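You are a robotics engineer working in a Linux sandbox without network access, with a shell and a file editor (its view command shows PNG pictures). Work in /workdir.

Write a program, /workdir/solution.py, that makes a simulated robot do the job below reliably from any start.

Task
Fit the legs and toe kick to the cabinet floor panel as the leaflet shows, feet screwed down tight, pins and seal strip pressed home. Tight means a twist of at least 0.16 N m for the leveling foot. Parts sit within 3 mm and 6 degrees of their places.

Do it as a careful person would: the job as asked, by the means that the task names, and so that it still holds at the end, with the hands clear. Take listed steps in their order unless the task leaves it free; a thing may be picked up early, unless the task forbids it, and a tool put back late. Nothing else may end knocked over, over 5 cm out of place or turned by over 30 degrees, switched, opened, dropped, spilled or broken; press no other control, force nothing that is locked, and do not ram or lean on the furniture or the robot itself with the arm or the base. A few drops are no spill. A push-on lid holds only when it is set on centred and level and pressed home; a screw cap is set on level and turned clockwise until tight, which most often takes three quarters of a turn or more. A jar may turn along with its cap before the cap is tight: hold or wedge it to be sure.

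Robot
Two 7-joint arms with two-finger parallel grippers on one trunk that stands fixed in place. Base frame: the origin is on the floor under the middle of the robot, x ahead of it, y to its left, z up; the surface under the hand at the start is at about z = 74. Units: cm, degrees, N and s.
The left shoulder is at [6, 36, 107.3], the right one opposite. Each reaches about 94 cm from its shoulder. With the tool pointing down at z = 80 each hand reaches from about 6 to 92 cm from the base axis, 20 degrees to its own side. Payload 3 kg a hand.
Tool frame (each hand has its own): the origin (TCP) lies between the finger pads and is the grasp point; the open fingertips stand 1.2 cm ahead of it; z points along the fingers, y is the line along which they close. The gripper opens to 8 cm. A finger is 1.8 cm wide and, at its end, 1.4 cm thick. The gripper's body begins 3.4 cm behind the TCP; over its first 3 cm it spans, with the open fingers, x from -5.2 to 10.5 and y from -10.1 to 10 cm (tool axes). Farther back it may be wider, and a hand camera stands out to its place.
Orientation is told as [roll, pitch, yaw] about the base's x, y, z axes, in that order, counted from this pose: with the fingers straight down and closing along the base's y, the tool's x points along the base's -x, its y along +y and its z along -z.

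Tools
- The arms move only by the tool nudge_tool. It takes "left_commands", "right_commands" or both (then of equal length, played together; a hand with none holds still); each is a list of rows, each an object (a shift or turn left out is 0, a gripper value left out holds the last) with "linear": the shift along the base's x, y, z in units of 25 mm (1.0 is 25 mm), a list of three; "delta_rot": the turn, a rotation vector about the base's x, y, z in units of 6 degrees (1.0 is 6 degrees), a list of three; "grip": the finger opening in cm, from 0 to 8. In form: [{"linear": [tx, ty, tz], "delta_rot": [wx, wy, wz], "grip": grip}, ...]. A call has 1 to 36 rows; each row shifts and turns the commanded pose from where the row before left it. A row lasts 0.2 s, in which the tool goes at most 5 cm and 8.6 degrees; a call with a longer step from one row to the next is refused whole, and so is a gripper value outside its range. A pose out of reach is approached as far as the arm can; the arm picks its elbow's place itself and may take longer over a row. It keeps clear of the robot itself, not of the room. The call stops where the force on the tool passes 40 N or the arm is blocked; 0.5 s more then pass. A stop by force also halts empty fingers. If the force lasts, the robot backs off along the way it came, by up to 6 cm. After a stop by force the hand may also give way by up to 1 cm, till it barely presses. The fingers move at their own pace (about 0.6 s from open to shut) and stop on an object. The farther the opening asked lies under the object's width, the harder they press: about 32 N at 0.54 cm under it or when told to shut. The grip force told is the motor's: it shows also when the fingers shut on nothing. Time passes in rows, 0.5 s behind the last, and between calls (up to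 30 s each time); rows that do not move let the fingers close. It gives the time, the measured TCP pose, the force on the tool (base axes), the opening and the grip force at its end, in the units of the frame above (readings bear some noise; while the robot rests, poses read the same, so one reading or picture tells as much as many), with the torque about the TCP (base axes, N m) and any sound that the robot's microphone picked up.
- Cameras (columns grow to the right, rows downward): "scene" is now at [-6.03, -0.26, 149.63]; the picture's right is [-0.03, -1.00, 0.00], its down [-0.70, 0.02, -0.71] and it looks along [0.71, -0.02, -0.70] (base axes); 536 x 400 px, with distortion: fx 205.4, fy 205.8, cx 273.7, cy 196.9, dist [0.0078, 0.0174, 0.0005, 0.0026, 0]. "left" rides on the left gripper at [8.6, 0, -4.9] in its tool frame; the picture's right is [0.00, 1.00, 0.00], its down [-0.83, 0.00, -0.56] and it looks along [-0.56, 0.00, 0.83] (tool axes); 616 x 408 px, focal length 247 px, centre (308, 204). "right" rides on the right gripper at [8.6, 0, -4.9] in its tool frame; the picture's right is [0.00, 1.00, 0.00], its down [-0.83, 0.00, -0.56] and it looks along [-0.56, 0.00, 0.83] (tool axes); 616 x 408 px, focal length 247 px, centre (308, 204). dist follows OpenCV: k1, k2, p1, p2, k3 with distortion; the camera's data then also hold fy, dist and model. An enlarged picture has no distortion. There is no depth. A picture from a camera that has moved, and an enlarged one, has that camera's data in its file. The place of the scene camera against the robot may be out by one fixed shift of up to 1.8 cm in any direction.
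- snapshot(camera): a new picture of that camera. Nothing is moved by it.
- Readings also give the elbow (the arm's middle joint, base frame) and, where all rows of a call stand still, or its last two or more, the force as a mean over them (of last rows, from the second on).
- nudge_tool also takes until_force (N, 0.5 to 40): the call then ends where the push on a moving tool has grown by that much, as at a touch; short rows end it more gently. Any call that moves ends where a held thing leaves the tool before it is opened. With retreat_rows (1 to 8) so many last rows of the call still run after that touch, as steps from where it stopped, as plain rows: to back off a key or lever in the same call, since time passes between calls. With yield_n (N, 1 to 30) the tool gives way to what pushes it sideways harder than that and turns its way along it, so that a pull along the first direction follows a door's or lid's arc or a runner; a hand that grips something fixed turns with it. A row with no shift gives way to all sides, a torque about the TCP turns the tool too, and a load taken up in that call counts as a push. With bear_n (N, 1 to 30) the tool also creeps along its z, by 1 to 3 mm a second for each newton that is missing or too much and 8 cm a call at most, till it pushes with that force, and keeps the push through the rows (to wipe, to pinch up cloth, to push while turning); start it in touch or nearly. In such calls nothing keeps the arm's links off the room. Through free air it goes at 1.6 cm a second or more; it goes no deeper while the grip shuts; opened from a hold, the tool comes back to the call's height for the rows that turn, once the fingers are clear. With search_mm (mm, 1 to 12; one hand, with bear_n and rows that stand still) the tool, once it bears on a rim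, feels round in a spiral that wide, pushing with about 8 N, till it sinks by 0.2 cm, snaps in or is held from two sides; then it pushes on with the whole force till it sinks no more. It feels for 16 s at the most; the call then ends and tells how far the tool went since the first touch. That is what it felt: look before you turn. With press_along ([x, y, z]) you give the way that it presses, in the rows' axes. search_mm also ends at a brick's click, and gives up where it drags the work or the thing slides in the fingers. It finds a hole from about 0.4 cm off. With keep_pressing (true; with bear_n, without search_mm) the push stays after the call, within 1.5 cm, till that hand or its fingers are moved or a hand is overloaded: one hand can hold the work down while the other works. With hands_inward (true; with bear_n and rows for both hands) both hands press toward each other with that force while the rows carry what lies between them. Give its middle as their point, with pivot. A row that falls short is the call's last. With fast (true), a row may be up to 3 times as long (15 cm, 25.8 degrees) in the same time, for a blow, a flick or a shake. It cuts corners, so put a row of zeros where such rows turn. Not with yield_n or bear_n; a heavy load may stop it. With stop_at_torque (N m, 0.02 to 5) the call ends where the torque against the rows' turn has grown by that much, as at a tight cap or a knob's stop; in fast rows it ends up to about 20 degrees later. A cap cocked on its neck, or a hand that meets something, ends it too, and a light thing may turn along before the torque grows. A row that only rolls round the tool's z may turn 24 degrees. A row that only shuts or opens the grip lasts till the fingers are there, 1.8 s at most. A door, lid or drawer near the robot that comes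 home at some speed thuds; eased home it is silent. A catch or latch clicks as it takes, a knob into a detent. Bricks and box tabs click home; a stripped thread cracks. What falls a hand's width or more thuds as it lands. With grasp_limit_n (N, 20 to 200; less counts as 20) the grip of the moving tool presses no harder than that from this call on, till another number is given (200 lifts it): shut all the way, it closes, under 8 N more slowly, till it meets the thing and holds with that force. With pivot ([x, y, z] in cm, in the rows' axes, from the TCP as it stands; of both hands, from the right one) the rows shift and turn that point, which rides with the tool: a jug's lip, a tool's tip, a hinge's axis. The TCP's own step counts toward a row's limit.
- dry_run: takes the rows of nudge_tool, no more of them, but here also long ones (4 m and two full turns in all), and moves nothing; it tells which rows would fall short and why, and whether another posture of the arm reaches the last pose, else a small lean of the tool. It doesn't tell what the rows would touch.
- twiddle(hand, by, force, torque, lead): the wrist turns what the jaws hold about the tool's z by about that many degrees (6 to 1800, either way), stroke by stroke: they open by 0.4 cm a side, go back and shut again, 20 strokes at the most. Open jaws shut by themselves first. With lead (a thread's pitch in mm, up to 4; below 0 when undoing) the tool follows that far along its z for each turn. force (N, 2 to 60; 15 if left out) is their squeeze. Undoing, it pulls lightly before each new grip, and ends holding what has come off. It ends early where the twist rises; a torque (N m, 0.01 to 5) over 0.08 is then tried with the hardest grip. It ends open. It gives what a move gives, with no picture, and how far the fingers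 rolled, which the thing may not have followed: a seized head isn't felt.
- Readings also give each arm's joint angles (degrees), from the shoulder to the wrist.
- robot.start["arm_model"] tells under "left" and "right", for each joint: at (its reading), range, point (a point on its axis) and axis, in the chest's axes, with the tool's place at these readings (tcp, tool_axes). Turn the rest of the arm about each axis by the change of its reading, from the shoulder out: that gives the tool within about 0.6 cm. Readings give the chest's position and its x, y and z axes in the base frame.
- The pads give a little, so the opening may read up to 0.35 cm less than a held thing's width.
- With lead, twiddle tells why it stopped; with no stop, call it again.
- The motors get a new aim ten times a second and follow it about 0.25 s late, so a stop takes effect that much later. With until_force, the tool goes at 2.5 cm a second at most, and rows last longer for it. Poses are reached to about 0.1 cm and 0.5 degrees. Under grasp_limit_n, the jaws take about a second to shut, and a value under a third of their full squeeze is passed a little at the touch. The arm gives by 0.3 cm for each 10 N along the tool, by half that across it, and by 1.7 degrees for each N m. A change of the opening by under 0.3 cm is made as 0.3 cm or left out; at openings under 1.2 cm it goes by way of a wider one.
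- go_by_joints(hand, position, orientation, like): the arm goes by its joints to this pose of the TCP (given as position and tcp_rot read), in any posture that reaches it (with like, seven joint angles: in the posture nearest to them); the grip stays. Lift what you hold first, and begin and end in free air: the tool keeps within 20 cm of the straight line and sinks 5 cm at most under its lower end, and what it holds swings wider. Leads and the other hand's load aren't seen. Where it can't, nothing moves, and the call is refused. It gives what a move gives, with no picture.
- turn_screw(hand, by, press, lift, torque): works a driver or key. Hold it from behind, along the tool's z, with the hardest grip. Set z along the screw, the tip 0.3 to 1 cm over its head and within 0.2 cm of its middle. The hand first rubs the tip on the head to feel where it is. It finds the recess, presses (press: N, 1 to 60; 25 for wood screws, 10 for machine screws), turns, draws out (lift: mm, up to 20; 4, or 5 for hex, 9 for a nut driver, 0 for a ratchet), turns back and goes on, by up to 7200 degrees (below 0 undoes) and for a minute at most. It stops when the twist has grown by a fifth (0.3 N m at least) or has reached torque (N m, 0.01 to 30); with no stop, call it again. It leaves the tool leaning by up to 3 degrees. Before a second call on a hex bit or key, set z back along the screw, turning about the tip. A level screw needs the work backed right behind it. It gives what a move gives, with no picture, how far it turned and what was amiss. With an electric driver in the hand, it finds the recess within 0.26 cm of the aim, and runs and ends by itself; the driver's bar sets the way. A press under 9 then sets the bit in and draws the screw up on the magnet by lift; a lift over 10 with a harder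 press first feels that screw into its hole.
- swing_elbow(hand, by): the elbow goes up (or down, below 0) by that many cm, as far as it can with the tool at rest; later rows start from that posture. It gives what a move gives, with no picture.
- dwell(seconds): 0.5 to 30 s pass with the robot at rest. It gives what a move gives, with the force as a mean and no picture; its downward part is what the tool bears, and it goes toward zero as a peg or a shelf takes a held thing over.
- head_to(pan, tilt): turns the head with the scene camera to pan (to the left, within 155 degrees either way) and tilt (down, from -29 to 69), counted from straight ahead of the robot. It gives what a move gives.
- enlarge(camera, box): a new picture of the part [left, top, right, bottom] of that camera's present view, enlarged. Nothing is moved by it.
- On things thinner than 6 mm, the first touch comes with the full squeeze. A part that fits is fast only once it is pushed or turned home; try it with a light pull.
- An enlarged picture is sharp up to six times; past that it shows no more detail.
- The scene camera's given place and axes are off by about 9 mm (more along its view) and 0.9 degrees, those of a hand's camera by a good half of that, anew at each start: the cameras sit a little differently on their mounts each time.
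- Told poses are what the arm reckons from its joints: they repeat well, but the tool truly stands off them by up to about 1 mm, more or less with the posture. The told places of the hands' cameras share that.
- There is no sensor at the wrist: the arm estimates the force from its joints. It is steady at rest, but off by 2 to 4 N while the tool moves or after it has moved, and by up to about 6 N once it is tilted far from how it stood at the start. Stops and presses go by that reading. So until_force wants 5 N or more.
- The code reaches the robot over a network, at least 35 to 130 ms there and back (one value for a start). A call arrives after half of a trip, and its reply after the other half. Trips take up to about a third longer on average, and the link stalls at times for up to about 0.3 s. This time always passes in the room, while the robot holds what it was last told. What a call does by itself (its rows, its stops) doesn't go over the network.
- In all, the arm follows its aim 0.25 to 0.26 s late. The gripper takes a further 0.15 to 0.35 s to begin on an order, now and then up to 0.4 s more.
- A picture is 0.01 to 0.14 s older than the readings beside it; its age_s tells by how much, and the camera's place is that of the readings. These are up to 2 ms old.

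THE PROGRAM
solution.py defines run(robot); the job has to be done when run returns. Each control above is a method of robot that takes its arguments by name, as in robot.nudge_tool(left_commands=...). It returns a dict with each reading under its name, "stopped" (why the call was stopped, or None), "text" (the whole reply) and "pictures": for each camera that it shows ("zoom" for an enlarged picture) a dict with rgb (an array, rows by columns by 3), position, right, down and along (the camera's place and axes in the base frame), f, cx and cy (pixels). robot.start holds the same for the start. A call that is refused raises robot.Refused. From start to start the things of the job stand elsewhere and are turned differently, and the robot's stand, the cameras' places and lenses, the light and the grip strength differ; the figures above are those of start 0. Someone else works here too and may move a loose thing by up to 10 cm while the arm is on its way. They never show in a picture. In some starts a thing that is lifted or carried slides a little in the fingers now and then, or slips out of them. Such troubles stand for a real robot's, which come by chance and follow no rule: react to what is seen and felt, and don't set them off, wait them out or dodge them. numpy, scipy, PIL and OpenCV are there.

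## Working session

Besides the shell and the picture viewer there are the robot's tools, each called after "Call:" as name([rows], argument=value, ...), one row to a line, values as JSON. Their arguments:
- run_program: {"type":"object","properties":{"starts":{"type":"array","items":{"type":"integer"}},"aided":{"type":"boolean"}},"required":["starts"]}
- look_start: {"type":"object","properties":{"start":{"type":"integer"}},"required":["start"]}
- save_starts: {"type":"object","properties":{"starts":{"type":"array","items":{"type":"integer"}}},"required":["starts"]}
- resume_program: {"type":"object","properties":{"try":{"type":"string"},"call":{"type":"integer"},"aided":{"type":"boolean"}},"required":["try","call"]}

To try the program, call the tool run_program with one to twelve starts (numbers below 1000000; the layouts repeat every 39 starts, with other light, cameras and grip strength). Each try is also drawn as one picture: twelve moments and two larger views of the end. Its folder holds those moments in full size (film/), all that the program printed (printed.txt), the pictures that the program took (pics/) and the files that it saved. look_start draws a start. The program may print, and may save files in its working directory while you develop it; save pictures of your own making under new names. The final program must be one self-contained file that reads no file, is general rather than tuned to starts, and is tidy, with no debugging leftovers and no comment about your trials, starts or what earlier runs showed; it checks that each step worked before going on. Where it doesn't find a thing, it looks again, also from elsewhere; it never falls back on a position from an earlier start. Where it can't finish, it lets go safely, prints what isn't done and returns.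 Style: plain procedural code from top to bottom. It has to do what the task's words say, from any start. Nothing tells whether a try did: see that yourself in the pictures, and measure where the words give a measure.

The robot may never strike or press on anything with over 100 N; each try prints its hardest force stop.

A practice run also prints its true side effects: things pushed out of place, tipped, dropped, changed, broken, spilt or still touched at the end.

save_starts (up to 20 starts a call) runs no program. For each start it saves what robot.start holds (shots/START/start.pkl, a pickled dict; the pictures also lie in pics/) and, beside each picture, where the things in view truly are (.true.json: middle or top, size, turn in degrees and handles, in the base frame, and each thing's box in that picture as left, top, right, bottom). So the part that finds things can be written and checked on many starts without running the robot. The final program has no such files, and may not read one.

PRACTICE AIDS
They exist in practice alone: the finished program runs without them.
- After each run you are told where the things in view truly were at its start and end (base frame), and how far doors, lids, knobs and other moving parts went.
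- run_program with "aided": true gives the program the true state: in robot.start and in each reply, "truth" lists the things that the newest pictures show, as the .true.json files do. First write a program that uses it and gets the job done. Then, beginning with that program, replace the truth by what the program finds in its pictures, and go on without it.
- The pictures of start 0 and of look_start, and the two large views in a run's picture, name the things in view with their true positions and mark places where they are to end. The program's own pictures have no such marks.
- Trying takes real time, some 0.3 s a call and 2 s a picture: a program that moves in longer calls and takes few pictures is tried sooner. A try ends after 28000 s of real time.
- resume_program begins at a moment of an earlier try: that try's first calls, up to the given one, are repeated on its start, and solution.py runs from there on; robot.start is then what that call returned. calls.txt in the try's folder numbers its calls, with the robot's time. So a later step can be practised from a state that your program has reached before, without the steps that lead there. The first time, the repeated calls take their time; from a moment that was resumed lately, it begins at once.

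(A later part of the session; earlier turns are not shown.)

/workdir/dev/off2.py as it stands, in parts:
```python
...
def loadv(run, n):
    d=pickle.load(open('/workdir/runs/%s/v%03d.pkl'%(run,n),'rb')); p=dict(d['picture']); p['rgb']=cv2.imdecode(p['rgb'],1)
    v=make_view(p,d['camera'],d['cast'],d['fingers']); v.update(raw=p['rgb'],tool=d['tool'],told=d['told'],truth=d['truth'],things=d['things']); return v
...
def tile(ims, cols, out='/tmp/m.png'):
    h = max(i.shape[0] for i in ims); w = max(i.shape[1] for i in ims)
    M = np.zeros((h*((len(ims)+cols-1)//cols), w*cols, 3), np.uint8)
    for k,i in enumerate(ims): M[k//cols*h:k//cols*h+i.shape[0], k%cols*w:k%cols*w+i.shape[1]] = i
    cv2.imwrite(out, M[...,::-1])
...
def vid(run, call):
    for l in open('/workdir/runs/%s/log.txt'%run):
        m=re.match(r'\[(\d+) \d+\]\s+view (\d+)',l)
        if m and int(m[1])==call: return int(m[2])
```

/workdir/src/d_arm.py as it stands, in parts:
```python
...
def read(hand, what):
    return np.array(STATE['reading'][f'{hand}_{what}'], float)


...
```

```bash
cd /workdir; cat src/b_vis.py src/c_search.py src/e_find.py
```

```text
# ---------------------------------------------------------------- pictures

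def make_view(picture, camera, cast, fingers):
    """A picture with its camera's pose, its colours relative to white, and the fingers that hide things in it."""
    rgb = (picture['rgb'] / cast).astype(np.float32)
    soft = cv2.GaussianBlur(rgb, (0, 0), 0.7)
    white = np.clip(np.percentile(soft.mean(2), 95), 0.9, 1.5)
    total = soft.sum(2) + 0.12 * white
    return dict(rgb=rgb / white, light=soft.mean(2) / white, red=(soft[..., 0] - soft[..., 1]) / total,
                yellow=(soft[..., 1] - soft[..., 2]) / total, camera=camera, f=picture['f'],
                centre=np.array([picture['cx'], picture['cy']]) - 0.5, fingers=fingers,
                blockers=[planes_of(corners) for corners in fingers], cache={})


def project(view, points):
    d = (points - view['camera'][:3, 3]) @ view['camera'][:3, :3]
    return view['centre'] + view['f'] * d[..., :2] / np.maximum(d[..., 2:], 0.5)


def onto_plane(view, pixels, z):
    rays = np.c_[(pixels - view['centre']) / view['f'], np.ones(len(pixels))] @ view['camera'][:3, :3].T
    return view['camera'][:3, 3] + rays * (z - view['camera'][2, 3]) / np.minimum(rays[:, 2:], -1e-3)


def in_picture(view, pixels, border=3):
    height, width = view['light'].shape
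    return ((pixels > border) & (pixels < [width - 1 - border, height - 1 - border])).all(-1)


def sample(image, pixels):
    return map_coordinates(image, [pixels[..., 1], pixels[..., 0]], order=1, mode='nearest')


def colour_map(view, colour):
    """How well each pixel agrees with a colour, from 0 to 1."""
    if colour not in view['cache']:
        light, red, yellow = view['light'], view['red'], view['yellow']
        plain = expit((0.045 - abs(red)) / 0.008) * expit((0.055 - abs(yellow)) / 0.01)
        view['cache'][colour] = {
            'black': lambda: plain * expit((0.5 - light) / 0.04),
            'rubber': lambda: plain * expit((0.8 - light) / 0.05),
            'grey': lambda: plain * expit((light - 0.2) / 0.03) * expit((0.9 - light) / 0.04),
            'white': lambda: plain * expit((light - 0.45) / 0.05),
            'red': lambda: expit((red - 0.17) / 0.025),
            'yellow': lambda: expit((yellow - 0.19) / 0.02) * expit((0.22 - red) / 0.02),
            'wood': lambda: expit((red - 0.025) / 0.008) * expit((yellow - 0.03) / 0.01),
        }[colour]()
    return view['cache'][colour]


def hidden(points, eye, solids):
    """Which points lie in or behind one of the convex solids, seen from the eye."""
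    result = np.zeros(len(points), bool)
    for planes in solids:
        height = points @ planes[:, :3].T + planes[:, 3] + 0.02
        rate = (eye - points) @ planes[:, :3].T
        crossing = -height / np.where(abs(rate) < 1e-9, 1e-9, rate)
        enter = np.where(rate < 0, crossing, 0).max(1)
        leave = np.where(rate >= 0, crossing, 1).min(1)
        result |= np.maximum(enter, 0) < np.minimum(leave, 1)
    return result


def placed_solids(solids, pose):
    return [planes @ inv(pose) for planes in solids]


def in_the_way(model, pose, eye, blockers):
    """The solids of those blockers (middle, radius, solids) that lie near the line of sight to a model."""
    sight = apply(pose, model['middle']) - eye
    return [planes for middle, radius, solids in blockers for planes in solids
            if norm(eye + sight * np.clip((middle - eye) @ sight / (sight @ sight), 0, 1) - middle)
            < radius + model['radius']]


def contour(model, pose, view, blockers=()):
    """The model's edges that show in a view: points, pixels, normals, weights, and which are its outline."""
    edges = model['edges']
    eye = apply(inv(pose), view['camera'][:3, 3])
    sight = unit(eye - edges[:, :3])
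    first, second = (sight * edges[:, 6:9]).sum(1), (sight * edges[:, 9:12]).sum(1)
    rim = (first > 0) != (second > 0)
    keep = np.flatnonzero(rim | ((np.minimum(first, second) > 0.2) & (edges[:, 13] > 0)))
    keep = keep[~hidden(edges[keep, :3], eye, model['solids'])]
    edges, rim = edges[keep], rim[keep]
    points = apply(pose, edges[:, :3])
    pixels = project(view, points)
    tangent = (project(view, apply(pose, edges[:, :3] + 0.01 * edges[:, 3:6])) - pixels) / 0.01
    outward = project(view, apply(pose, edges[:, :3] + 0.01 * (edges[:, 6:9] + edges[:, 9:12]))) - pixels
    normal = unit(tangent[:, ::-1] * [1, -1])
    normal *= np.where((normal * outward).sum(1) < 0, -1, 1)[:, None]
    weight = np.minimum(norm(tangent, axis=1) * edges[:, 12] / 4, 1.0)
    keep = in_picture(view, pixels) & ((points - view['camera'][:3, 3]) @ view['camera'][:3, 2] > 2)
    keep[keep] = ~hidden(points[keep], view['camera'][:3, 3],
                         view['blockers'] + in_the_way(model, pose, view['camera'][:3, 3], blockers))
    return points[keep], pixels[keep], normal[keep], weight[keep], rim[keep]


# In pixels: the spacing of samples across an edge, an edge's scatter, and how far a whole outline may be swollen.
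STEP, EDGE_NOISE, SWELL = 0.5, 0.4, 0.3
GAMMA = 2.2


def edge_profiles(view, colour, pixels, normal, rim, span):
    """Edge strength (0 to 1) at peaks along each normal, and each peak's exact offset in pixels."""
    offsets = STEP * np.arange(-span - 6, span + 7)
    lines = pixels[:, None] + offsets[:, None] * normal[:, None]
    across = normal[:, None, ::-1] * [1, -1]
    values = np.stack([sum(sample(view['rgb'][..., c], lines + k * across) for k in (-1.2, 0, 1.2)) / 3
                       for c in range(3)], -1)
    slope = norm(gaussian_filter1d(values ** GAMMA, 1.5, axis=1, order=1), axis=2) / STEP / np.sqrt(3)
    shade = gaussian_filter1d((values ** GAMMA).mean(2), 1.5, axis=1) ** (1 / GAMMA) + 0.01
    level = (0.006 + 0.022 * shade) * GAMMA * shade ** (GAMMA - 1)
    a, b, c = slope[:, 5:-7], slope[:, 6:-6], slope[:, 7:-5]
    strength = ((b >= a) & (b > c)) * b ** 2 / (b ** 2 + level[:, 6:-6] ** 2)
    inside = sample(colour_map(view, colour), lines[:, 2:-10])
    strength *= np.where(rim[:, None], 0.25 + 0.75 * inside, 1.0)
    return strength, offsets[6:-6] + STEP * np.clip(0.5 * (a - c) / np.minimum(a - 2 * b + c, -1e-9), -0.5, 0.5)


def about(pivot, twist):
    """The motion for a shift and a turn about a point."""
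    return shift(*(pivot + twist[:3])) @ turn(*twist[3:]) @ shift(*-pivot)


def measure_edges(group, motion, pivot, views, reach):
    """Edge profiles of the moved group in all views, with how each edge goes in the picture for a further twist."""
    parts = []
    for (kind, pose, blockers), view in product(group, views):
        points, pixels, normal, weight, rim = contour(MODELS[kind], motion @ pose, view, blockers)
        pull = np.stack([((project(view, points + 0.01 * axis) - pixels) * normal).sum(1) / 0.01
                         for axis in np.eye(3)], 1)
        rates = np.c_[pull, np.radians(np.cross(points - apply(motion, pivot), pull))]
        parts.append((view, MODELS[kind]['colour'], pixels, normal, rim, weight, rates))
    rim, weight, rates = (np.concatenate([part[k] for part in parts]) for k in (4, 5, 6))
    span = int(np.clip(norm(rates * reach, axis=1).max(initial=0) + 3, 3, 40) / STEP)
    strength, offset = map(np.vstack, zip(*(edge_profiles(*part[:5], span) for part in parts)))
    return strength, offset, rates, weight * np.where(rim, 1.0, 0.6), rim, span


SCATTER = np.random.default_rng(0).normal(size=(1200, 6))


def fit_group(group, pivot, views, doubt, axes=np.eye(3)):
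    """Fits things (kind, pose, blockers) that move as one to the edges in the views.

    doubt tells how far off they may be: three shifts and three turns about the pivot, along the given axes.
    Gives the motion that puts them right, and the share of their edges that were found.
    """
    frame = np.kron(np.eye(2), axes) * np.maximum(doubt, 1e-4)
    strength, _, rates, weight, _, span = measure_edges(group, np.eye(4), pivot, views, 2.5 * norm(frame, axis=1))
    if weight.sum() < 4:
        return np.eye(4), 0.0
    rates = rates @ frame / STEP
    starts = np.arange(len(weight)) * (2 * span + 1)
    best = np.zeros(6)
    for scale in (1.0, 0.5, 0.25, 0.1):
        blur = max(1.2, 0.3 * scale * np.median(norm(rates, axis=1)))
        soft = gaussian_filter1d(maximum_filter1d(strength, 2 * int(blur) + 1, axis=1), blur / 2, axis=1)
        trials = np.vstack([best, best + scale * SCATTER])
        found = [soft.take(np.clip(batch @ rates.T + span + 0.5, 0, 2 * span).astype(int) + starts) @ weight
                 for batch in np.array_split(trials, 20)]
        best = trials[(np.concatenate(found) / weight.sum() - 0.004 * (trials ** 2).sum(1)).argmax()]
    for width in (1.5, 1.0, 0.7):
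        strength, offset, rates, weight, rim, _ = measure_edges(group, about(pivot, frame @ best), pivot, views, 0)
        if weight.sum() < 4:
            return np.eye(4), 0.0
        rates, change = np.c_[rates @ frame, SWELL * rim], np.zeros(7)
        for _ in range(4):
            agree = strength * np.exp(-0.5 * ((offset - (rates @ change)[:, None]) / width) ** 2)
            rows = np.arange(len(weight)), agree.argmax(1)
            trust = weight * agree[rows] / EDGE_NOISE ** 2
            change = np.linalg.solve(rates.T * trust @ rates + np.eye(7),
                                     rates.T * trust @ offset[rows] - np.r_[best, 0])
        best = best + change[:6]
    return about(pivot, frame @ best), weight @ agree[rows] / weight.sum()


def refit_group(group, pivot, views, doubt, starts, enough=1.0, axes=np.eye(3)):
    """Like fit_group; if the score is not enough, it also fits from other starts (a change and a doubt)."""
    motion, score = fit_group(group, pivot, views, doubt, axes)
    for change, doubt in starts if score < enough else []:
        moved = [(kind, change @ pose, blockers) for kind, pose, blockers in group]
        further, other = fit_group(moved, apply(change, pivot), views, doubt, axes)
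        if other - 0.03 > score:
            motion, score = further @ change, other - 0.03
    return motion, score


def fit(kind, pose, views, doubt, blockers=(), centre=None):
    """Fits one thing, turning it about a point of its own (its middle if none is given); gives pose and score."""
    pivot = apply(pose, MODELS[kind]['middle'] if centre is None else centre)
    motion, score = fit_group([(kind, pose, blockers)], pivot, views, doubt)
    return motion @ pose, score


def edge_weight(kind, pose, views, blockers):
    return sum(contour(MODELS[kind], pose, view, blockers)[3].sum() for view in views)


def most_telling(kind, fits, views, blockers, chance):
    """Of rival fits (pose, score), the one that explains the most edges beyond chance; the first is preferred."""
    explained = [(score - chance) * edge_weight(kind, pose, views, blockers) for pose, score in fits]
    explained[0] *= 1.03
    return fits[np.argmax(explained)]


def fit_closely(kind, pose, views, doubt, blockers=(), centre=None):
    """Like fit, but also tries the part slid along or spun round, and takes what explains the most edges."""
    first = fit(kind, pose, views, doubt, blockers, centre)
    if kind in LONG:
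        changes = [shift(y=slide) for slide in np.arange(-12, 12.1, 0.75) if slide]
        doubt = [0.25, 0.25, 0.05, 0.2, 0.2, 0.3]
    else:
        changes = [turn(z=yaw) for yaw in range(8, SYMMETRY[kind], 8)]
    return most_telling(kind, [first] + [fit(kind, first[0] @ change, views, doubt, blockers, centre)
                                         for change in changes], views, blockers, 0.12)


def direction_maps(view, colour):
    """For 16 directions, how near each pixel is to an edge that leaves the colour that way, from 0 to 255."""
    if view['cache'].get('edge colour') != colour:
        soft = cv2.GaussianBlur(view['rgb'], (0, 0), 0.9)
        slopes = [cv2.Sobel(soft, cv2.CV_32F, *order) / 8 for order in ((1, 0), (0, 1))]
        level = 0.008 + 0.025 * soft.mean(2)
        covered = np.zeros(level.shape, np.uint8)
        for corners in view['fingers']:
            cv2.fillConvexPoly(covered, cv2.convexHull(project(view, corners).astype(np.int32)), 1)
        covered[[0, -1]] = covered[:, [0, -1]] = 1
        maps = []
        for c, s in circle(1, count=16):
            across, along = [((a * slopes[0] + b * slopes[1]) ** 2).mean(2) for a, b in ((c, s), (-s, c))]
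            inside = cv2.warpAffine(colour_map(view, colour), np.array([[1, 0, 2 * c], [0, 1, 2 * s]]),
                                    level.shape[::-1])
            strength = cv2.dilate((inside * across / (across + 5 * along + level ** 2)).astype(np.float32),
                                  np.ones((3, 3)))
            maps.append((255 * np.where(covered, 0.3, strength)).astype(np.uint8))
        view['cache'].update({'edge colour': colour, 'edges': np.array(maps)})
    return view['cache']['edges']


def at_pixels(image, pixels, *first):
    height, width = image.shape[-2:]
    pixels = np.rint(pixels).astype(int)
    return image[(*first, pixels[..., 1].clip(0, height - 1), pixels[..., 0].clip(0, width - 1))]


def guesses(kind, views, region, poses, count, heights=None):
    """Slides the part, in each of the poses, over a region (x0, x1, y0, y1); gives the likeliest places.

    With a map of heights, the poses are lifted onto it.
    """
    model = MODELS[kind]
    pitch = np.clip(0.12 * model['radius'], 0.25, 0.45)
    grid = np.mgrid[region[0]:region[1]:pitch, region[2]:region[3]:pitch, 0:1].reshape(3, -1).T
    if heights is not None:
        grid[:, 2] = heights[cells_of(grid)]
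    near = [cv2.dilate(cv2.blur(colour_map(view, model['colour']), (4, 4)),
                       np.ones((25, 25) if kind == 'clip' else (5, 5))) for view in views]
    found, tiles = [], {}
    for pose in poses:
        middle = apply(pose, model['middle'])
        key = tuple(middle.round(1))
        if key not in tiles:
            votes = 0
            for view, image in zip(views, near):
                pixels = project(view, grid + middle)
                votes += np.where(in_picture(view, pixels), np.where(at_pixels(image, pixels) > 0.5, 1, -1), 0)
            cells = grid[votes > 0]
            tile = (cells[:, :2] // 7) @ [1000, 1]
            tiles[key] = [cells[tile == t] for t in np.unique(tile)]
        for cells in tiles[key]:
            centre, score = cells.mean(0), 0
            for view in views:
                points, _, normal, weight, rim = contour(model, shift(*centre) @ pose, dict(view, blockers=[]))
                total = np.cumsum(weight * rim)
                if len(total) == 0 or total[-1] < 3:
                    score += np.full(len(cells), 0.3)
                    continue
                picks = np.searchsorted(total, total[-1] * (np.arange(40) + 0.5) / 40)
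                bins = np.rint(np.arctan2(normal[picks, 1], normal[picks, 0]) * 8 / np.pi).astype(int) % 16
                pixels = project(view, points[picks] + (cells - centre)[:, None])
                score += at_pixels(direction_maps(view, model['colour']), pixels, bins).mean(1) / 255
            for _ in range(3):
                k = score.argmax()
                found.append((score[k] / len(views), shift(*cells[k]) @ pose))
                score[norm(cells - cells[k], axis=1) < 2] = 0
    chosen = []
    for score, pose in sorted(found, key=lambda f: -f[0]):
        middle = apply(pose, model['middle'])
        rivals = [other for other in chosen if norm(apply(other, model['middle']) - middle) < 2]
        if score > 0.25 and len(chosen) < count and len(rivals) < 6:
            chosen.append(pose)
    return chosen


def right_way_round(pose, views, blockers):
    """The board's pose or its reverse, whichever has the grey brackets and not bare wood in their places."""
    brackets = np.array([(-1.6, y + k, 4.25) for y in (11.2, -11.2) for k in (-1, -0.5, 0.5, 1)])

    def greyness(trial):
        points, total = apply(trial, np.vstack([brackets, brackets * [0.5, 0.55, 1]])), 0
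        for view in views:
            pixels, eye = project(view, points), view['camera'][:3, 3]
            shown = in_picture(view, pixels) & (unit(eye - points) @ trial[:3, 0] < -0.15)
            shown &= ~hidden(points, eye, view['blockers'] + in_the_way(MODELS['board'], trial, eye, blockers))
            tints = sample(view['red'] + view['yellow'], pixels)
            if shown[8:].any():
                total += (0.8 - tints[:8][shown[:8]] / max(np.median(tints[8:][shown[8:]]), 0.03)).clip(-0.3, 0.5).sum()
        log('greyness', heading(trial[:3, 0]), total)  #DEV
        return total

    return max(pose, pose @ turn(z=180), key=greyness)


def add(kind, pose, state='loose'):
    STATE['things'].append(dict(kind=kind, pose=pose, state=state, barred=[], missed=[]))
    return STATE['things'][-1]


def standing_poses(kind, level, yaws):
    return [shift(z=level) @ turn(z=yaw) @ resting(kind, (0, 0, -1)) for yaw in yaws]


def search_panel(view):
    poses = standing_poses('panel', TABLE, np.arange(-30, 31, 2.0))
    fits = [fit('panel', pose, [view], [0.5, 0.5, 0.6, 0.6, 0.6, 1])
            for pose in guesses('panel', [view], (52, 90, -18, 18), poses, 8)]
    return max(fits, key=lambda f: f[1], default=(None, 0.0))


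def calibrate(hand):
    """Finds how the camera truly sits on the hand, from views of the panel at several turns of the wrist."""
    marks = np.array([[x, y, 0] for x, y in BIG_HOLES])
    for spot in ([60, 6], [68, 14], [54, -4]):
        travel(hand, posture([spot[0], spot[1] * SIDE[hand], 99], 0), 8)
        STATE['cast'].pop(hand, None)
        view = look(hand)
        panel, score = search_panel(view)
        log('panel first', score)  #DEV
        if score < 0.5:
            continue
        seen = [(view['told'], apply(inv(view['camera']) @ panel, marks))]
        values = np.r_[np.zeros(6), panel[:3, 3] - STATE['offset'][hand], heading(panel[:3, 0])]

        def misfit(v):
            mount, holes = shift(*v[:3]) @ turn(*v[3:6]), apply(shift(*v[6:9]) @ turn(z=v[9]), marks)
            return np.r_[np.ravel([apply(told @ mount, points) - holes for told, points in seen]), 0.05 * v[:6]]

        for yaw, pitch in ((45, 0), (0, -18), (-70, 0), (-95, 30), (-160, 28), (-160, 0)):
            aim = panel[:3, 3] + [-3, 2 * SIDE[hand], 0]
            travel(hand, viewpoint(hand, aim, yaw * SIDE[hand], pitch, 28))
            view = look(hand)
            pose, score = fit('panel', panel, [view], [0.5, 0.5, 0.4, 0.5, 0.5, 0.7])
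            log('panel view', yaw, pitch, round(score, 2), read(hand, 'joint angles'))  #DEV
            if score > 0.45:
                seen.append((view['told'], apply(inv(view['camera']) @ pose, marks)))
                values = least_squares(misfit, values, loss='soft_l1', f_scale=0.05).x
                STATE['mount'][hand] = shift(*values[:3]) @ turn(*values[3:6])
                panel = shift(*(values[6:9] + STATE['offset'][hand])) @ turn(z=values[9])
        errors = abs(misfit(values)[:-6]).reshape(len(seen), -1).mean(1)
        log('calibration', hand, values, errors)  #DEV
        if (errors < 0.13).sum() >= 6:
            known = things('panel') or [add('panel', shift(z=TABLE + 1.8 - panel[2, 3]) @ panel, 'fixed')]
            offset = known[0]['pose'][:3, 3] - values[6:9]
            STATE['offset'][hand] = offset if norm(offset[:2]) < 0.8 else offset * UP
            return
    raise RuntimeError('the panel was not found')


def blockers_for(*parts):
    """The other things that can hide these parts."""
    return solids_of([t for t in things() if t['state'] != 'lost' and not any(t is part for part in parts)])


def overlaps(kind, pose, standing):
    """Whether a part at this pose would take up room that another part has."""
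    points = apply(pose, 0.8 * MODELS[kind]['skin'] + 0.2 * MODELS[kind]['middle'])
    return any(((planes[:, :3] @ points.T + planes[:, 3:]).max(0) < 0).mean() > 0.12
               for t in standing if t['kind'] in GRASPS and t['state'] != 'lost'
               for planes in placed_solids([planes_of(MODELS[t['kind']]['corners'])], t['pose']))


def discover(kind, views, region, poses, wanted, tilt=0.3):
    """Looks for parts of a kind that are not yet known, and adds up to so many of them."""
    doubt = [0.25, 0.25, 0.07 + 0.03 * tilt, tilt, tilt, max(min(15 / MODELS[kind]['radius'], 5), tilt)]
    trials = [pose for pose in guesses(kind, views, region, poses, 60) if not overlaps(kind, pose, things())]
    found = []
    while trials and len(found) < wanted:
        blockers = blockers_for()
        fits = sorted((fit(kind, pose, views, doubt, blockers) for pose in trials[:14]), key=lambda f: -f[1])
        pose, score = max([fit(kind, pose, views, doubt, blockers) for pose, _ in fits[:3]] + fits[:1],
                          key=lambda f: f[1])
        log('discover', kind, desc(pose), score, len(trials))  #DEV
        if score < SURE or overlaps(kind, pose, things()):
            trials = trials[14:]
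            continue
        pose = right_way_round(pose, views, blockers) if kind == 'board' else pose
        middle = apply(pose, MODELS[kind]['middle']) - apply(level_pose(pose), MODELS[kind]['middle'])
        found.append(add(kind, shift(*middle[:2], poses[0][2, 3] - pose[2, 3]) @ level_pose(pose)))
        trials = [pose for pose in trials if not overlaps(kind, pose, found)]
    return found


SURE = 0.4


def views_of(hand, point, turns, distance=31):
    views = []
    withdraw(OTHER[hand])
    for ahead, yaw, pitch in turns:
        travel(hand, viewpoint(hand, point + [ahead, 0, 0], yaw * SIDE[hand], pitch, distance), None if hand in STATE['held'] else 8)
        views.append(look(hand))
    return views


# For each hand: its kinds of part, how many, how high their lowest points stand, and their likely turns.
STOCK = dict(left=[('socket', 4, 1.5, range(0, 360, 12)), ('pin', 4, 0.8, [0]), ('leg', 4, 0, range(0, 90, 15))],
             right=[('foot', 4, 0.6, [0]), ('clip', 2, 0, range(0, 360, 12)),
                    ('seal', 1, 0, np.arange(66, 115, 1.5)), ('board', 1, 0.6, np.arange(66, 115, 1.5))])


def survey(hand):
    """Finds the parts on one hand's side of the bench, and what they stand in; gives the views."""
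    side, views = SIDE[hand], []
    for turns in ([(-8, 0, 0), (8, 0, 0), (0, -100, 10)], [(-4, 50, 0), (6, -150, 25)], [(-8, -60, 0), (12, -30, -15)]):
        views += views_of(hand, np.array([74, 31 * side, TABLE + 2]), turns)
        for kind, count, height, yaws in STOCK[hand]:
            if len(things(kind)) < count:
                discover(kind, views[-3:], (48, 102, *sorted([8 * side, 52 * side])),
                         standing_poses(kind, TABLE + height, yaws), count - len(things(kind)))
        for view in views:
            view['cache'].clear()
        if all(len(things(kind)) == count for kind, count, _, _ in STOCK[hand]):
            return views
    for kind, count, _, _ in STOCK[hand]:
        if not things(kind):
            raise RuntimeError(f'no {kind} was found')
        for _ in range(count - len(things(kind))):
            add(kind, shift(74, 31 * side, TABLE), 'lost')
    return views


def note_fixtures(views):
    """Adds the trays and the board's rest, which lie under their parts, and the leaflet on its stand."""
    sockets, feet = [np.array([t['pose'][:3, 3] for t in things(kind, state='loose')]) * [1, 1, 0]
                     for kind in ('socket', 'foot')]
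    across = np.mean([t['pose'][:3, 1] for t in things('socket', state='loose')], 0)
    add('socket tray', shift(*sockets.mean(0)) @ turn(z=heading(across)) @ shift(2.8, -1.15, TABLE), 'fixed')
    spokes = feet - feet.mean(0)
    yaw = np.degrees(np.angle(-((spokes[:, 0] + 1j * spokes[:, 1]) ** 4).sum())) / 4
    add('foot tray', shift(*feet.mean(0)) @ turn(z=yaw) @ shift(z=TABLE), 'fixed')
    add('rest', things('board')[0]['pose'] @ shift(z=-0.6), 'fixed')
    poses = [shift(z=TABLE) @ turn(z=yaw) @ resting('leaflet', (0, -1, 0)) for yaw in np.arange(-20, 21, 2.0)]
    fits = [fit('leaflet', pose, views, [0.5, 0.5, 0.1, 0.1, 0.5, 1], blockers_for())
            for pose in guesses('leaflet', views, (92, 112, -25, 25), poses, 10)]
    log('leaflet', [(desc(p), round(s, 2)) for p, s in sorted(fits, key=lambda f: -f[1])[:2]])  #DEV
    if fits:
        add('leaflet', max(fits, key=lambda f: f[1])[0], 'fixed')
```

```bash
cd /workdir; cat src/dev_hooks.py dev/build.py dev/show.sh; cat dev/off2.py; cat src/x_resume.py
```

```text
DEV = dict(log=open('log.txt', 'w'), views=0, calls=0, truth={}, save=True, t0=time.time())  #DEV
np.set_printoptions(precision=3, suppress=True, linewidth=220)  #DEV
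def log(*a):  #DEV
    t = STATE['reading']['time'] if STATE['reading'] else 0  #DEV
    print('[%d %.0f]' % (DEV['calls'], t), *[round(x, 3) if isinstance(x, float) else x for x in a], file=DEV['log'], flush=True)  #DEV
def desc(T): return '%s yaw %.1f lean %.1f' % (T[:3, 3].round(2), heading(T[:3, 0]), lean_of(T))  #DEV
def dev_call(name, arguments, reply):  #DEV
    DEV['calls'] += 1  #DEV
    if 'truth' in reply: DEV['truth'] = reply['truth']  #DEV
    if name in ('nudge_tool', 'twiddle', 'dwell'):  #DEV
        hand = arguments.get('hand') or ('left' if 'left_commands' in arguments else 'right')  #DEV
        extra = {k: str(v).split('; the commanded')[0].replace('the force on the tool changed by as much as was asked', 'FORCE') for k, v in reply.items() if not k.startswith(('left_', 'right_', 'chest', 'head', 'stopped in', 'left joints', 'right joints')) and k not in ('text', 'time', 'pictures', 'truth') and v}  #DEV
        opts = {k: v for k, v in arguments.items() if not k.endswith('commands')}  #DEV
        log('    .', hand[0], len(arguments.get(hand + '_commands', [])), opts or '', tool(hand)[:3, 3].round(2), read(hand, 'tcp_rot'), 'F', read(hand, 'contact_force'), 'g', read(hand, 'opening'), read(hand, 'finger_force'), extra or '')  #DEV
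def dev_view(hand, picture, view):  #DEV
    DEV['views'] += 1; view['id'] = DEV['views']  #DEV
    log('    view', view['id'], hand, picture['f'])  #DEV
    if DEV['save']: pickle.dump(dict(picture=dict(picture, rgb=cv2.imencode('.png', picture['rgb'])[1]), camera=view['camera'], cast=STATE['cast'][hand], fingers=view['fingers'], tool=view['tool'], told=view['told'], truth=DEV['truth'], things=[dict(kind=t['kind'], pose=t['pose'], state=t['state']) for t in things()]), open('v%03d.pkl' % view['id'], 'wb'))  #DEV
def checkpoint(name):  #DEV
    log('CHECKPOINT', name, 'call', DEV['calls'])  #DEV
    pickle.dump(({k: v for k, v in STATE.items() if k not in ('robot', 'reading')}, DEV['calls']), open('cp_%s.pkl' % name, 'wb'))  #DEV
def truth_of(part):  #DEV
    c = middle_of(part); T = DEV['truth']  #DEV
    t = min(T, key=lambda t: norm(np.array(t['centre']) - c)) if T else None  #DEV
    return t and (t['name'], t['centre'], t['yaw'], t['tilt'], t['foot_top_z'])  #DEV
def resume(robot):  #DEV
    if 'RESUME' not in globals(): return False  #DEV
    import base64  #DEV
    state, DEV['calls'] = pickle.loads(base64.b64decode(RESUME)); DEV['views'] = 200  #DEV
    STATE.update(state); STATE.update(robot=robot, reading=robot.start)  #DEV
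    if 'left_position' not in robot.start: call('dwell', seconds=0.5)  #DEV
    return True  #DEV
import sys, re, os, base64
# usage: build.py main_file [final] [resume=runs/xxx/cp_name.pkl]
order = ['a_geo', 'b_vis', 'c_search', 'd_arm', 'e_find', 'f_plan', 'g_steps']
text = ''.join(open('/workdir/src/%s.py' % n).read() for n in order)
final = 'final' in sys.argv
if not final: text += open('/workdir/src/dev_hooks.py').read()
for n in sys.argv[1:]:
    if n.startswith('resume='):
        import pickle
        data = open('/workdir/' + n[7:], 'rb').read(); print('resume at call', pickle.loads(data)[1])
        text += '\nRESUME = %r\n' % base64.b64encode(data).decode() + open('/workdir/src/x_resume.py').read()
    elif n != 'final': text += open('/workdir/src/%s.py' % n).read()
if final: text = ''.join(l for l in text.splitlines(True) if not l.rstrip().endswith('#DEV'))
open('/workdir/solution.py', 'w').write(text)
compile(text, 'solution.py', 'exec'); print(len(text.splitlines()), 'lines')
show () 
{ 
    awk -v a=$2 -v b=$3 '/^\[[0-9]+ /{n=substr($1,2)+0; on=(n>=a&&n<=b)} on' runs/$1/log.txt | grep -v '^\(left\|right\|chest\|head\|time\)' | cut -c1-${4:-210}
}
# offline: all sources + checkpoint + fake reading
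import sys, glob, os, pickle
os.chdir('/tmp')
for n in ('a_geo','b_vis','c_search','d_arm','e_find','f_plan','g_steps','dev_hooks','h_main'):
    exec(compile(open('/workdir/src/%s.py'%n).read(), '/workdir/src/%s.py'%n, 'exec'), globals())
DEV['log']=sys.stdout; DEV['save']=False
def fake_reading():
    r=dict(time=0.0)
    for h in HANDS:
        r.update({h+'_position':[48,38*SIDE[h],103], h+'_tcp_rot':[0,0,0], h+'_joint angles':[0]*7, h+'_opening':8.0, h+'_contact_force':[0,0,0], h+'_finger_force':0})
    return r
def load_cp(path):
    s,n=pickle.load(open('/workdir/runs/'+path,'rb')); STATE.update(s); STATE['reading']=fake_reading()
def loadv(run, n):
    d=pickle.load(open('/workdir/runs/%s/v%03d.pkl'%(run,n),'rb')); p=dict(d['picture']); p['rgb']=cv2.imdecode(p['rgb'],1)
    v=make_view(p,d['camera'],d['cast'],d['fingers']); v.update(raw=p['rgb'],tool=d['tool'],told=d['told'],truth=d['truth'],things=d['things']); return v
def overlay(v, items, size=420, label=''):
    us = [contour(MODELS[k], T, v) for k,T in items]
    allp = np.vstack([u[1] for u in us])
    if len(allp)==0: return np.zeros((size,size,3),np.uint8)
    c = (allp.min(0)+allp.max(0))/2; h = (allp.max(0)-allp.min(0)).max()/2*1.15+4
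    s = size/(2*h); A = np.array([[s,0,size/2-s*c[0]],[0,s,size/2-s*c[1]]])
    im = cv2.warpAffine(v['raw'], A, (size,size), flags=cv2.INTER_CUBIC)
    im = (255*(im/255.)**0.6).astype(np.uint8)
    for P,uv,n,w,rim in us:
        for q,r in zip(uv,rim):
            cv2.circle(im, tuple(np.rint((A@[*q,1])*8).astype(int)), 8, (0,255,0) if r else (0,200,255), -1, cv2.LINE_AA, 3)
    cv2.putText(im,label,(3,14),0,0.45,(255,0,255),1)
    return im
def tile(ims, cols, out='/tmp/m.png'):
    h = max(i.shape[0] for i in ims); w = max(i.shape[1] for i in ims)
    M = np.zeros((h*((len(ims)+cols-1)//cols), w*cols, 3), np.uint8)
    for k,i in enumerate(ims): M[k//cols*h:k//cols*h+i.shape[0], k%cols*w:k%cols*w+i.shape[1]] = i
    cv2.imwrite(out, M[...,::-1])
import re
def vid(run, call):
    for l in open('/workdir/runs/%s/log.txt'%run):
        m=re.match(r'\[(\d+) \d+\]\s+view (\d+)',l)
        if m and int(m[1])==call: return int(m[2])

_run = run
def run(robot):
    global get_ready
    resume(robot)
    bias = dict(STATE['bias']); offset = dict(STATE['offset'])
    for t in things(): t.setdefault('barred', []); t.setdefault('missed', [])
    def get_ready(): STATE['bias'], STATE['offset'] = bias, offset
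    class R:
        Refused = robot.Refused
        start = dict(STATE['reading'], pictures={h: dict(position=[0,0,0], right=[1,0,0], down=[0,1,0], along=[0,0,1]) for h in HANDS})
        def __getattr__(self, n): return getattr(robot, n)
    _run(R())
```

```bash
cd /workdir; for s in 80 95 97 82; do echo "=== $s"; grep -n 'DROPPED seal' runs/020_start$s/log.txt | cut -c1-200; awk '/DROPPED seal/{on=1} on' runs/020_start$s/log.txt | grep -E 'TROUBLE|found again|choose|dry|shove|in place|refit seal' | cut -c1-230 | head -24; done
```

```text
=== 80
1416:[902 2718] DROPPED seal [ 73.42 -15.08  85.76] yaw 133.5 lean 0.3
[902 2718] TROUBLE test drop of the seal
[909 2730] found again seal [ 73.16 -20.68  75.95] yaw 120.7 lean 179.9 0.685 None
[909 2730] shove seal right [ 88.6 -20.7  76.4 180.   -0.  -30.    0. ] [-2.  0.  0.]
[920 2790] found again seal [ 73.15 -20.72  75.9 ] yaw 120.9 lean 178.7 0.721 None
[920 2790] shove seal right [ 89.4 -20.7  76.4  45.   21.2 -21.2   0. ] [-2.  0.  0.]
[930 2844] found again seal [ 73.17 -20.72  75.85] yaw 120.8 lean 178.7 0.687 None
[930 2844] shove seal right [ 88.5 -20.7  76.2   0.   -0.  -15.    0. ] [-2.  0.  0.]
[940 2895] found again seal [ 73.15 -20.7   75.93] yaw 120.9 lean 178.6 0.736 None
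[940 2895] shove seal right [ 89.2 -20.7  76.6  30.   21.2 -21.2   0. ] [-2.  0.  0.]
[950 2947] found again seal [ 73.19 -20.71  75.86] yaw 120.8 lean 179.1 0.691 None
[950 2947] shove seal right [ 89.  -20.7  76.5 165.   -0.  -30.    0. ] [-2.  0.  0.]
[961 3007] found again seal [ 73.16 -20.74  75.92] yaw 120.8 lean 178.4 0.724 None
[961 3007] shove seal right [ 88.8 -20.8  76.4  15.   -0.  -15.    0. ] [-2.  0.  0.]
[971 3059] found again seal [ 73.16 -20.71  75.87] yaw 120.9 lean 178.8 0.732 None
[971 3059] shove seal right [ 88.4 -20.7  76.2 180.   -0.  -15.    0. ] [-2.  0.  0.]
[982 3118] found again seal [ 73.15 -20.72  75.85] yaw 120.8 lean 178.8 0.709 None
[982 3118] shove seal right [ 89.  -20.7  76.6  15.   21.2 -21.2   0. ] [-2.  0.  0.]
[992 3170] found again seal [ 73.16 -20.72  75.87] yaw 120.9 lean 178.8 0.707 None
[992 3170] shove seal right [ 82.4 -26.1  76.   75.    0.   -0.    0. ] [-1.732  1.     0.   ]
=== 95
860:[542 1623] DROPPED seal [74.49  0.02 84.94] yaw -179.3 lean 0.3
[542 1623] TROUBLE test drop of the seal
[549 1636] found again seal [82.67 -6.07 75.18] yaw 177.4 lean 92.3 0.586 ('toe kick board', [74.1, 0.2, 79.9], -90.0, 0, [75.8, 84.1])
[549 1636] shove seal right [ 83.3 -23.7  75.5 -15.    0.   -0.    0. ] [0. 2. 0.]
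[559 1687] found again seal [82.71 -4.71 75.19] yaw 179.1 lean 92.6 0.604 ('toe kick board', [74.1, 0.2, 79.9], -90.0, 0, [75.8, 84.1])
[559 1687] shove seal right [ 83.3 -22.3  75.5  15.    0.   -0.    0. ] [0. 2. 0.]
[569 1738] found again seal [82.65 -3.55 75.12] yaw 179.6 lean 93.1 0.593 ('toe kick board', [74.1, 0.2, 79.9], -90.0, 0, [75.8, 84.1])
[569 1738] shove seal right [ 83.2 -21.1  75.4 165.    0.   -0.    0. ] [0. 2. 0.]
[579 1796] found again seal [83.87 -2.17 75.04] yaw 17.3 lean 91.0 0.666 ('toe kick board', [74.1, 0.2, 79.9], -90.0, 0, [75.8, 84.1])
[579 1796] shove seal right [ 83.3 -19.8  76.5 150.    0.   -0.    0. ] [0. 2. 0.]
[589 1852] found again seal [82.62 -0.99 75.13] yaw 179.8 lean 93.6 0.562 ('toe kick board', [74.1, 0.2, 79.9], -90.0, 0, [75.8, 84.1])
[589 1852] shove seal right [ 83.2 -18.6  75.4 165.    0.   -0.    0. ] [0. 2. 0.]
[599 1910] found again seal [82.51  0.22 75.36] yaw -176.9 lean 93.2 0.559 ('toe kick board', [74.1, 0.2, 79.9], -90.0, 0, [75.8, 84.1])
[599 1910] shove seal left [  83.1   17.9   75.6 -150.     0.    -0.     0. ] [-0. -2.  0.]
[611 1977] found again seal [82.59 -1.05 75.21] yaw 172.5 lean 91.6 0.566 ('toe kick board', [74.1, 0.2, 79.9], -90.0, 0, [75.8, 84.1])
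[611 1977] shove seal right [ 83.2 -18.5  75.5 180.    0.   -0.    0. ] [0. 2. 0.]
[622 2036] found again seal [82.56  0.26 75.18] yaw 172.0 lean 92.4 0.564 ('toe kick board', [74.1, 0.2, 79.9], -90.0, 0, [75.8, 84.1])
[622 2036] shove seal right [ 83.2 -17.4  75.8 150.   10.6 -10.6   0. ] [0. 2. 0.]
[632 2093] found again seal [82.54  1.48 75.2 ] yaw -176.7 lean 91.9 0.566 ('toe kick board', [74.1, 0.2, 79.9], -90.0, 0, [75.8, 84.1])
[632 2093] shove seal left [  83.1   19.1   75.5 -165.     0.    -0.     0. ] [-0. -2.  0.]
=== 97
890:[561 1819] DROPPED seal [73.11 -9.79 85.8 ] yaw 150.5 lean 0.4
[561 1819] TROUBLE test drop of the seal
[568 1831] found again seal [ 74.65 -19.67  76.05] yaw 126.7 lean 176.6 0.647 ('toe kick clip', [70.5, -11.0, 79.7], -90.0, 0, [78.0, 81.4])
[568 1831] shove seal right [ 59.5 -28.5  76.1  75.    0.   -0.    0. ] [5.196 3.    0.   ]
[578 1886] found again seal [ 75.04 -19.56  75.97] yaw 132.8 lean 176.1 0.683 ('toe kick clip', [70.5, -11.0, 79.7], -90.0, 0, [78.0, 81.4])
[578 1886] shove seal right [ 88.8 -19.6  75.9 180.   -0.  -30.    0. ] [-2.  0.  0.]
[589 1947] found again seal [ 75.17 -19.41  76.03] yaw 132.9 lean 175.5 0.69 ('toe kick clip', [70.5, -10.9, 79.7], -90.0, 0, [78.0, 81.4])
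[589 1947] shove seal right [ 60.3 -28.   75.7  -0.    0.   -0.    0. ] [1.732 1.    0.   ]
[599 1997] found again seal [ 75.18 -19.44  75.98] yaw 132.8 lean 175.9 0.693 ('toe kick clip', [70.5, -10.9, 79.7], -90.0, 0, [78.0, 81.4])
[599 1997] shove seal right [ 60.3 -28.1  75.6  60.    0.   -0.    0. ] [1.732 1.    0.   ]
[609 2050] found again seal [ 75.19 -19.42  76.02] yaw 132.8 lean 176.1 0.686 ('toe kick clip', [70.5, -10.9, 79.7], -90.0, 0, [78.0, 81.4])
[609 2050] shove seal right [ 60.1 -28.2  75.7  90.    0.   -0.    0. ] [1.732 1.    0.   ]
[619 2105] found again seal [ 75.19 -19.42  76.03] yaw 132.8 lean 176.1 0.69 ('toe kick clip', [70.5, -10.9, 79.7], -90.0, 0, [78.0, 81.4])
[619 2105] shove seal right [ 60.1 -28.2  75.7 105.    0.   -0.    0. ] [1.732 1.    0.   ]
[629 2160] found again seal [ 75.17 -19.44  75.99] yaw 132.8 lean 175.9 0.683 ('toe kick clip', [70.5, -10.9, 79.7], -90.0, 0, [78.0, 81.4])
[629 2160] shove seal right [ 60.6 -27.9  75.6  45.    0.   -0.    0. ] [1.732 1.    0.   ]
[639 2212] found again seal [ 75.18 -19.43  76.  ] yaw 132.8 lean 175.9 0.685 ('toe kick clip', [70.5, -10.9, 79.7], -90.0, 0, [78.0, 81.4])
[639 2212] shove seal right [ 60.3 -28.1  75.6 120.    0.   -0.    0. ] [1.732 1.    0.   ]
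[649 2268] found again seal [ 75.2  -19.41  76.02] yaw 132.8 lean 176.2 0.676 ('toe kick clip', [70.5, -10.9, 79.7], -90.0, 0, [78.0, 81.4])
[649 2268] shove seal right [ 60.1 -28.1  75.7 135.    0.   -0.    0. ] [1.732 1.    0.   ]
=== 82
982:[630 1995] DROPPED seal [74.15  0.25 84.99] yaw -178.7 lean 0.2
[630 1995] TROUBLE test drop of the seal
[637 2008] found again seal [73.63 -1.43 80.21] yaw -179.4 lean 2.3 0.507 ('toe kick board', [73.8, 0.3, 80.0], -89.0, 0, [75.8, 84.1])
[637 2008] choose seal right cost 1.517 [73.6 -1.4 81.7 90.6  0.5 -2.2  0. ] [74.1  0.4 84.6 90.6  0.  -0.   0. ] open 3.5 at [0.   0.   1.45]
[639 2043] refit seal by [-0.388 -0.025  0.002] [-0.1 -0.  -0.1] score 0.689
[642 2047] TROUBLE the seal did not come to lie between the fingers
[655 2101] found again seal [73.16 -2.21 73.73] yaw -179.9 lean 2.0 0.573 ('toe kick board', [73.9, 0.3, 80.0], -89.0, 0, [75.8, 84.1])
[655 2101] TROUBLE the seal lies where no hand can get at it
[661 2142] found again seal [73.85 -0.63 80.22] yaw 0.9 lean 5.6 0.521 ('toe kick board', [73.9, 0.3, 80.0], -89.0, 0, [75.8, 84.1])
[661 2142] choose seal right cost 1.774 [73.7  2.4 81.7 90.9  0.4 -5.6  0. ] [74.1  3.4 84.6 90.6  0.  -0.   0. ] open 3.5 at [0.   3.   1.45]
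[663 2177] refit seal by [-0.513 -0.174 -0.054] [-0.6 -0.1 -0.1] score 0.745
[666 2181] TROUBLE the seal did not come to lie between the fingers
[679 2235] found again seal [73.24 -2.06 75.24] yaw 0.4 lean 6.1 0.636 ('toe kick board', [73.9, 0.3, 80.0], -89.0, 2, [75.8, 84.2])
[679 2235] TROUBLE the seal lies where no hand can get at it
[691 2318] found again seal [71.82 -2.05 74.82] yaw 0.9 lean 5.8 0.485 ('toe kick board', [73.9, 0.3, 80.0], -89.0, 2, [75.8, 84.2])
[691 2318] TROUBLE the seal lies where no hand can get at it
[703 2400] found again seal [91.35 -5.89 74.2 ] yaw -1.7 lean 5.1 0.489 ('toe kick board', [73.9, 0.3, 80.0], -89.0, 2, [75.8, 84.2])
[703 2400] TROUBLE the seal lies where no hand can get at it
[709 2441] found again seal [ 98.05 -11.5   84.98] yaw -1.4 lean 2.4 0.674 ('toe kick board', [73.9, 0.3, 80.0], -89.0, 2, [75.8, 84.2])
[709 2441] TROUBLE the seal lies where no hand can get at it
[722 2524] found again seal [ 98.06 -12.84  84.98] yaw -1.5 lean 0.9 0.539 ('toe kick clip', [70.9, -11.0, 79.8], -89.0, 6, [77.9, 81.8])
[722 2524] TROUBLE the seal lies where no hand can get at it
[728 2565] found again seal [ 97.99 -10.83  85.19] yaw -1.1 lean 1.7 0.553 ('toe kick board', [73.9, 0.3, 80.0], -89.0, 2, [75.8, 84.2])
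[728 2565] TROUBLE the seal lies where no hand can get at it
```

```bash
cd /workdir; cat > /tmp/a.py <<'E'
exec(open('/workdir/dev/off2.py').read())
ims=[]
for run,call in (('020_start80',909),('020_start95',549),('020_start97',568),('020_start82',637)):
    n=vid(run,call)
    for k in (n-2,n-1):
        v=loadv(run,k); ims.append(v['raw'])
tile(ims,2)
E
python3 /tmp/a.py
```

```text
(no output)
```

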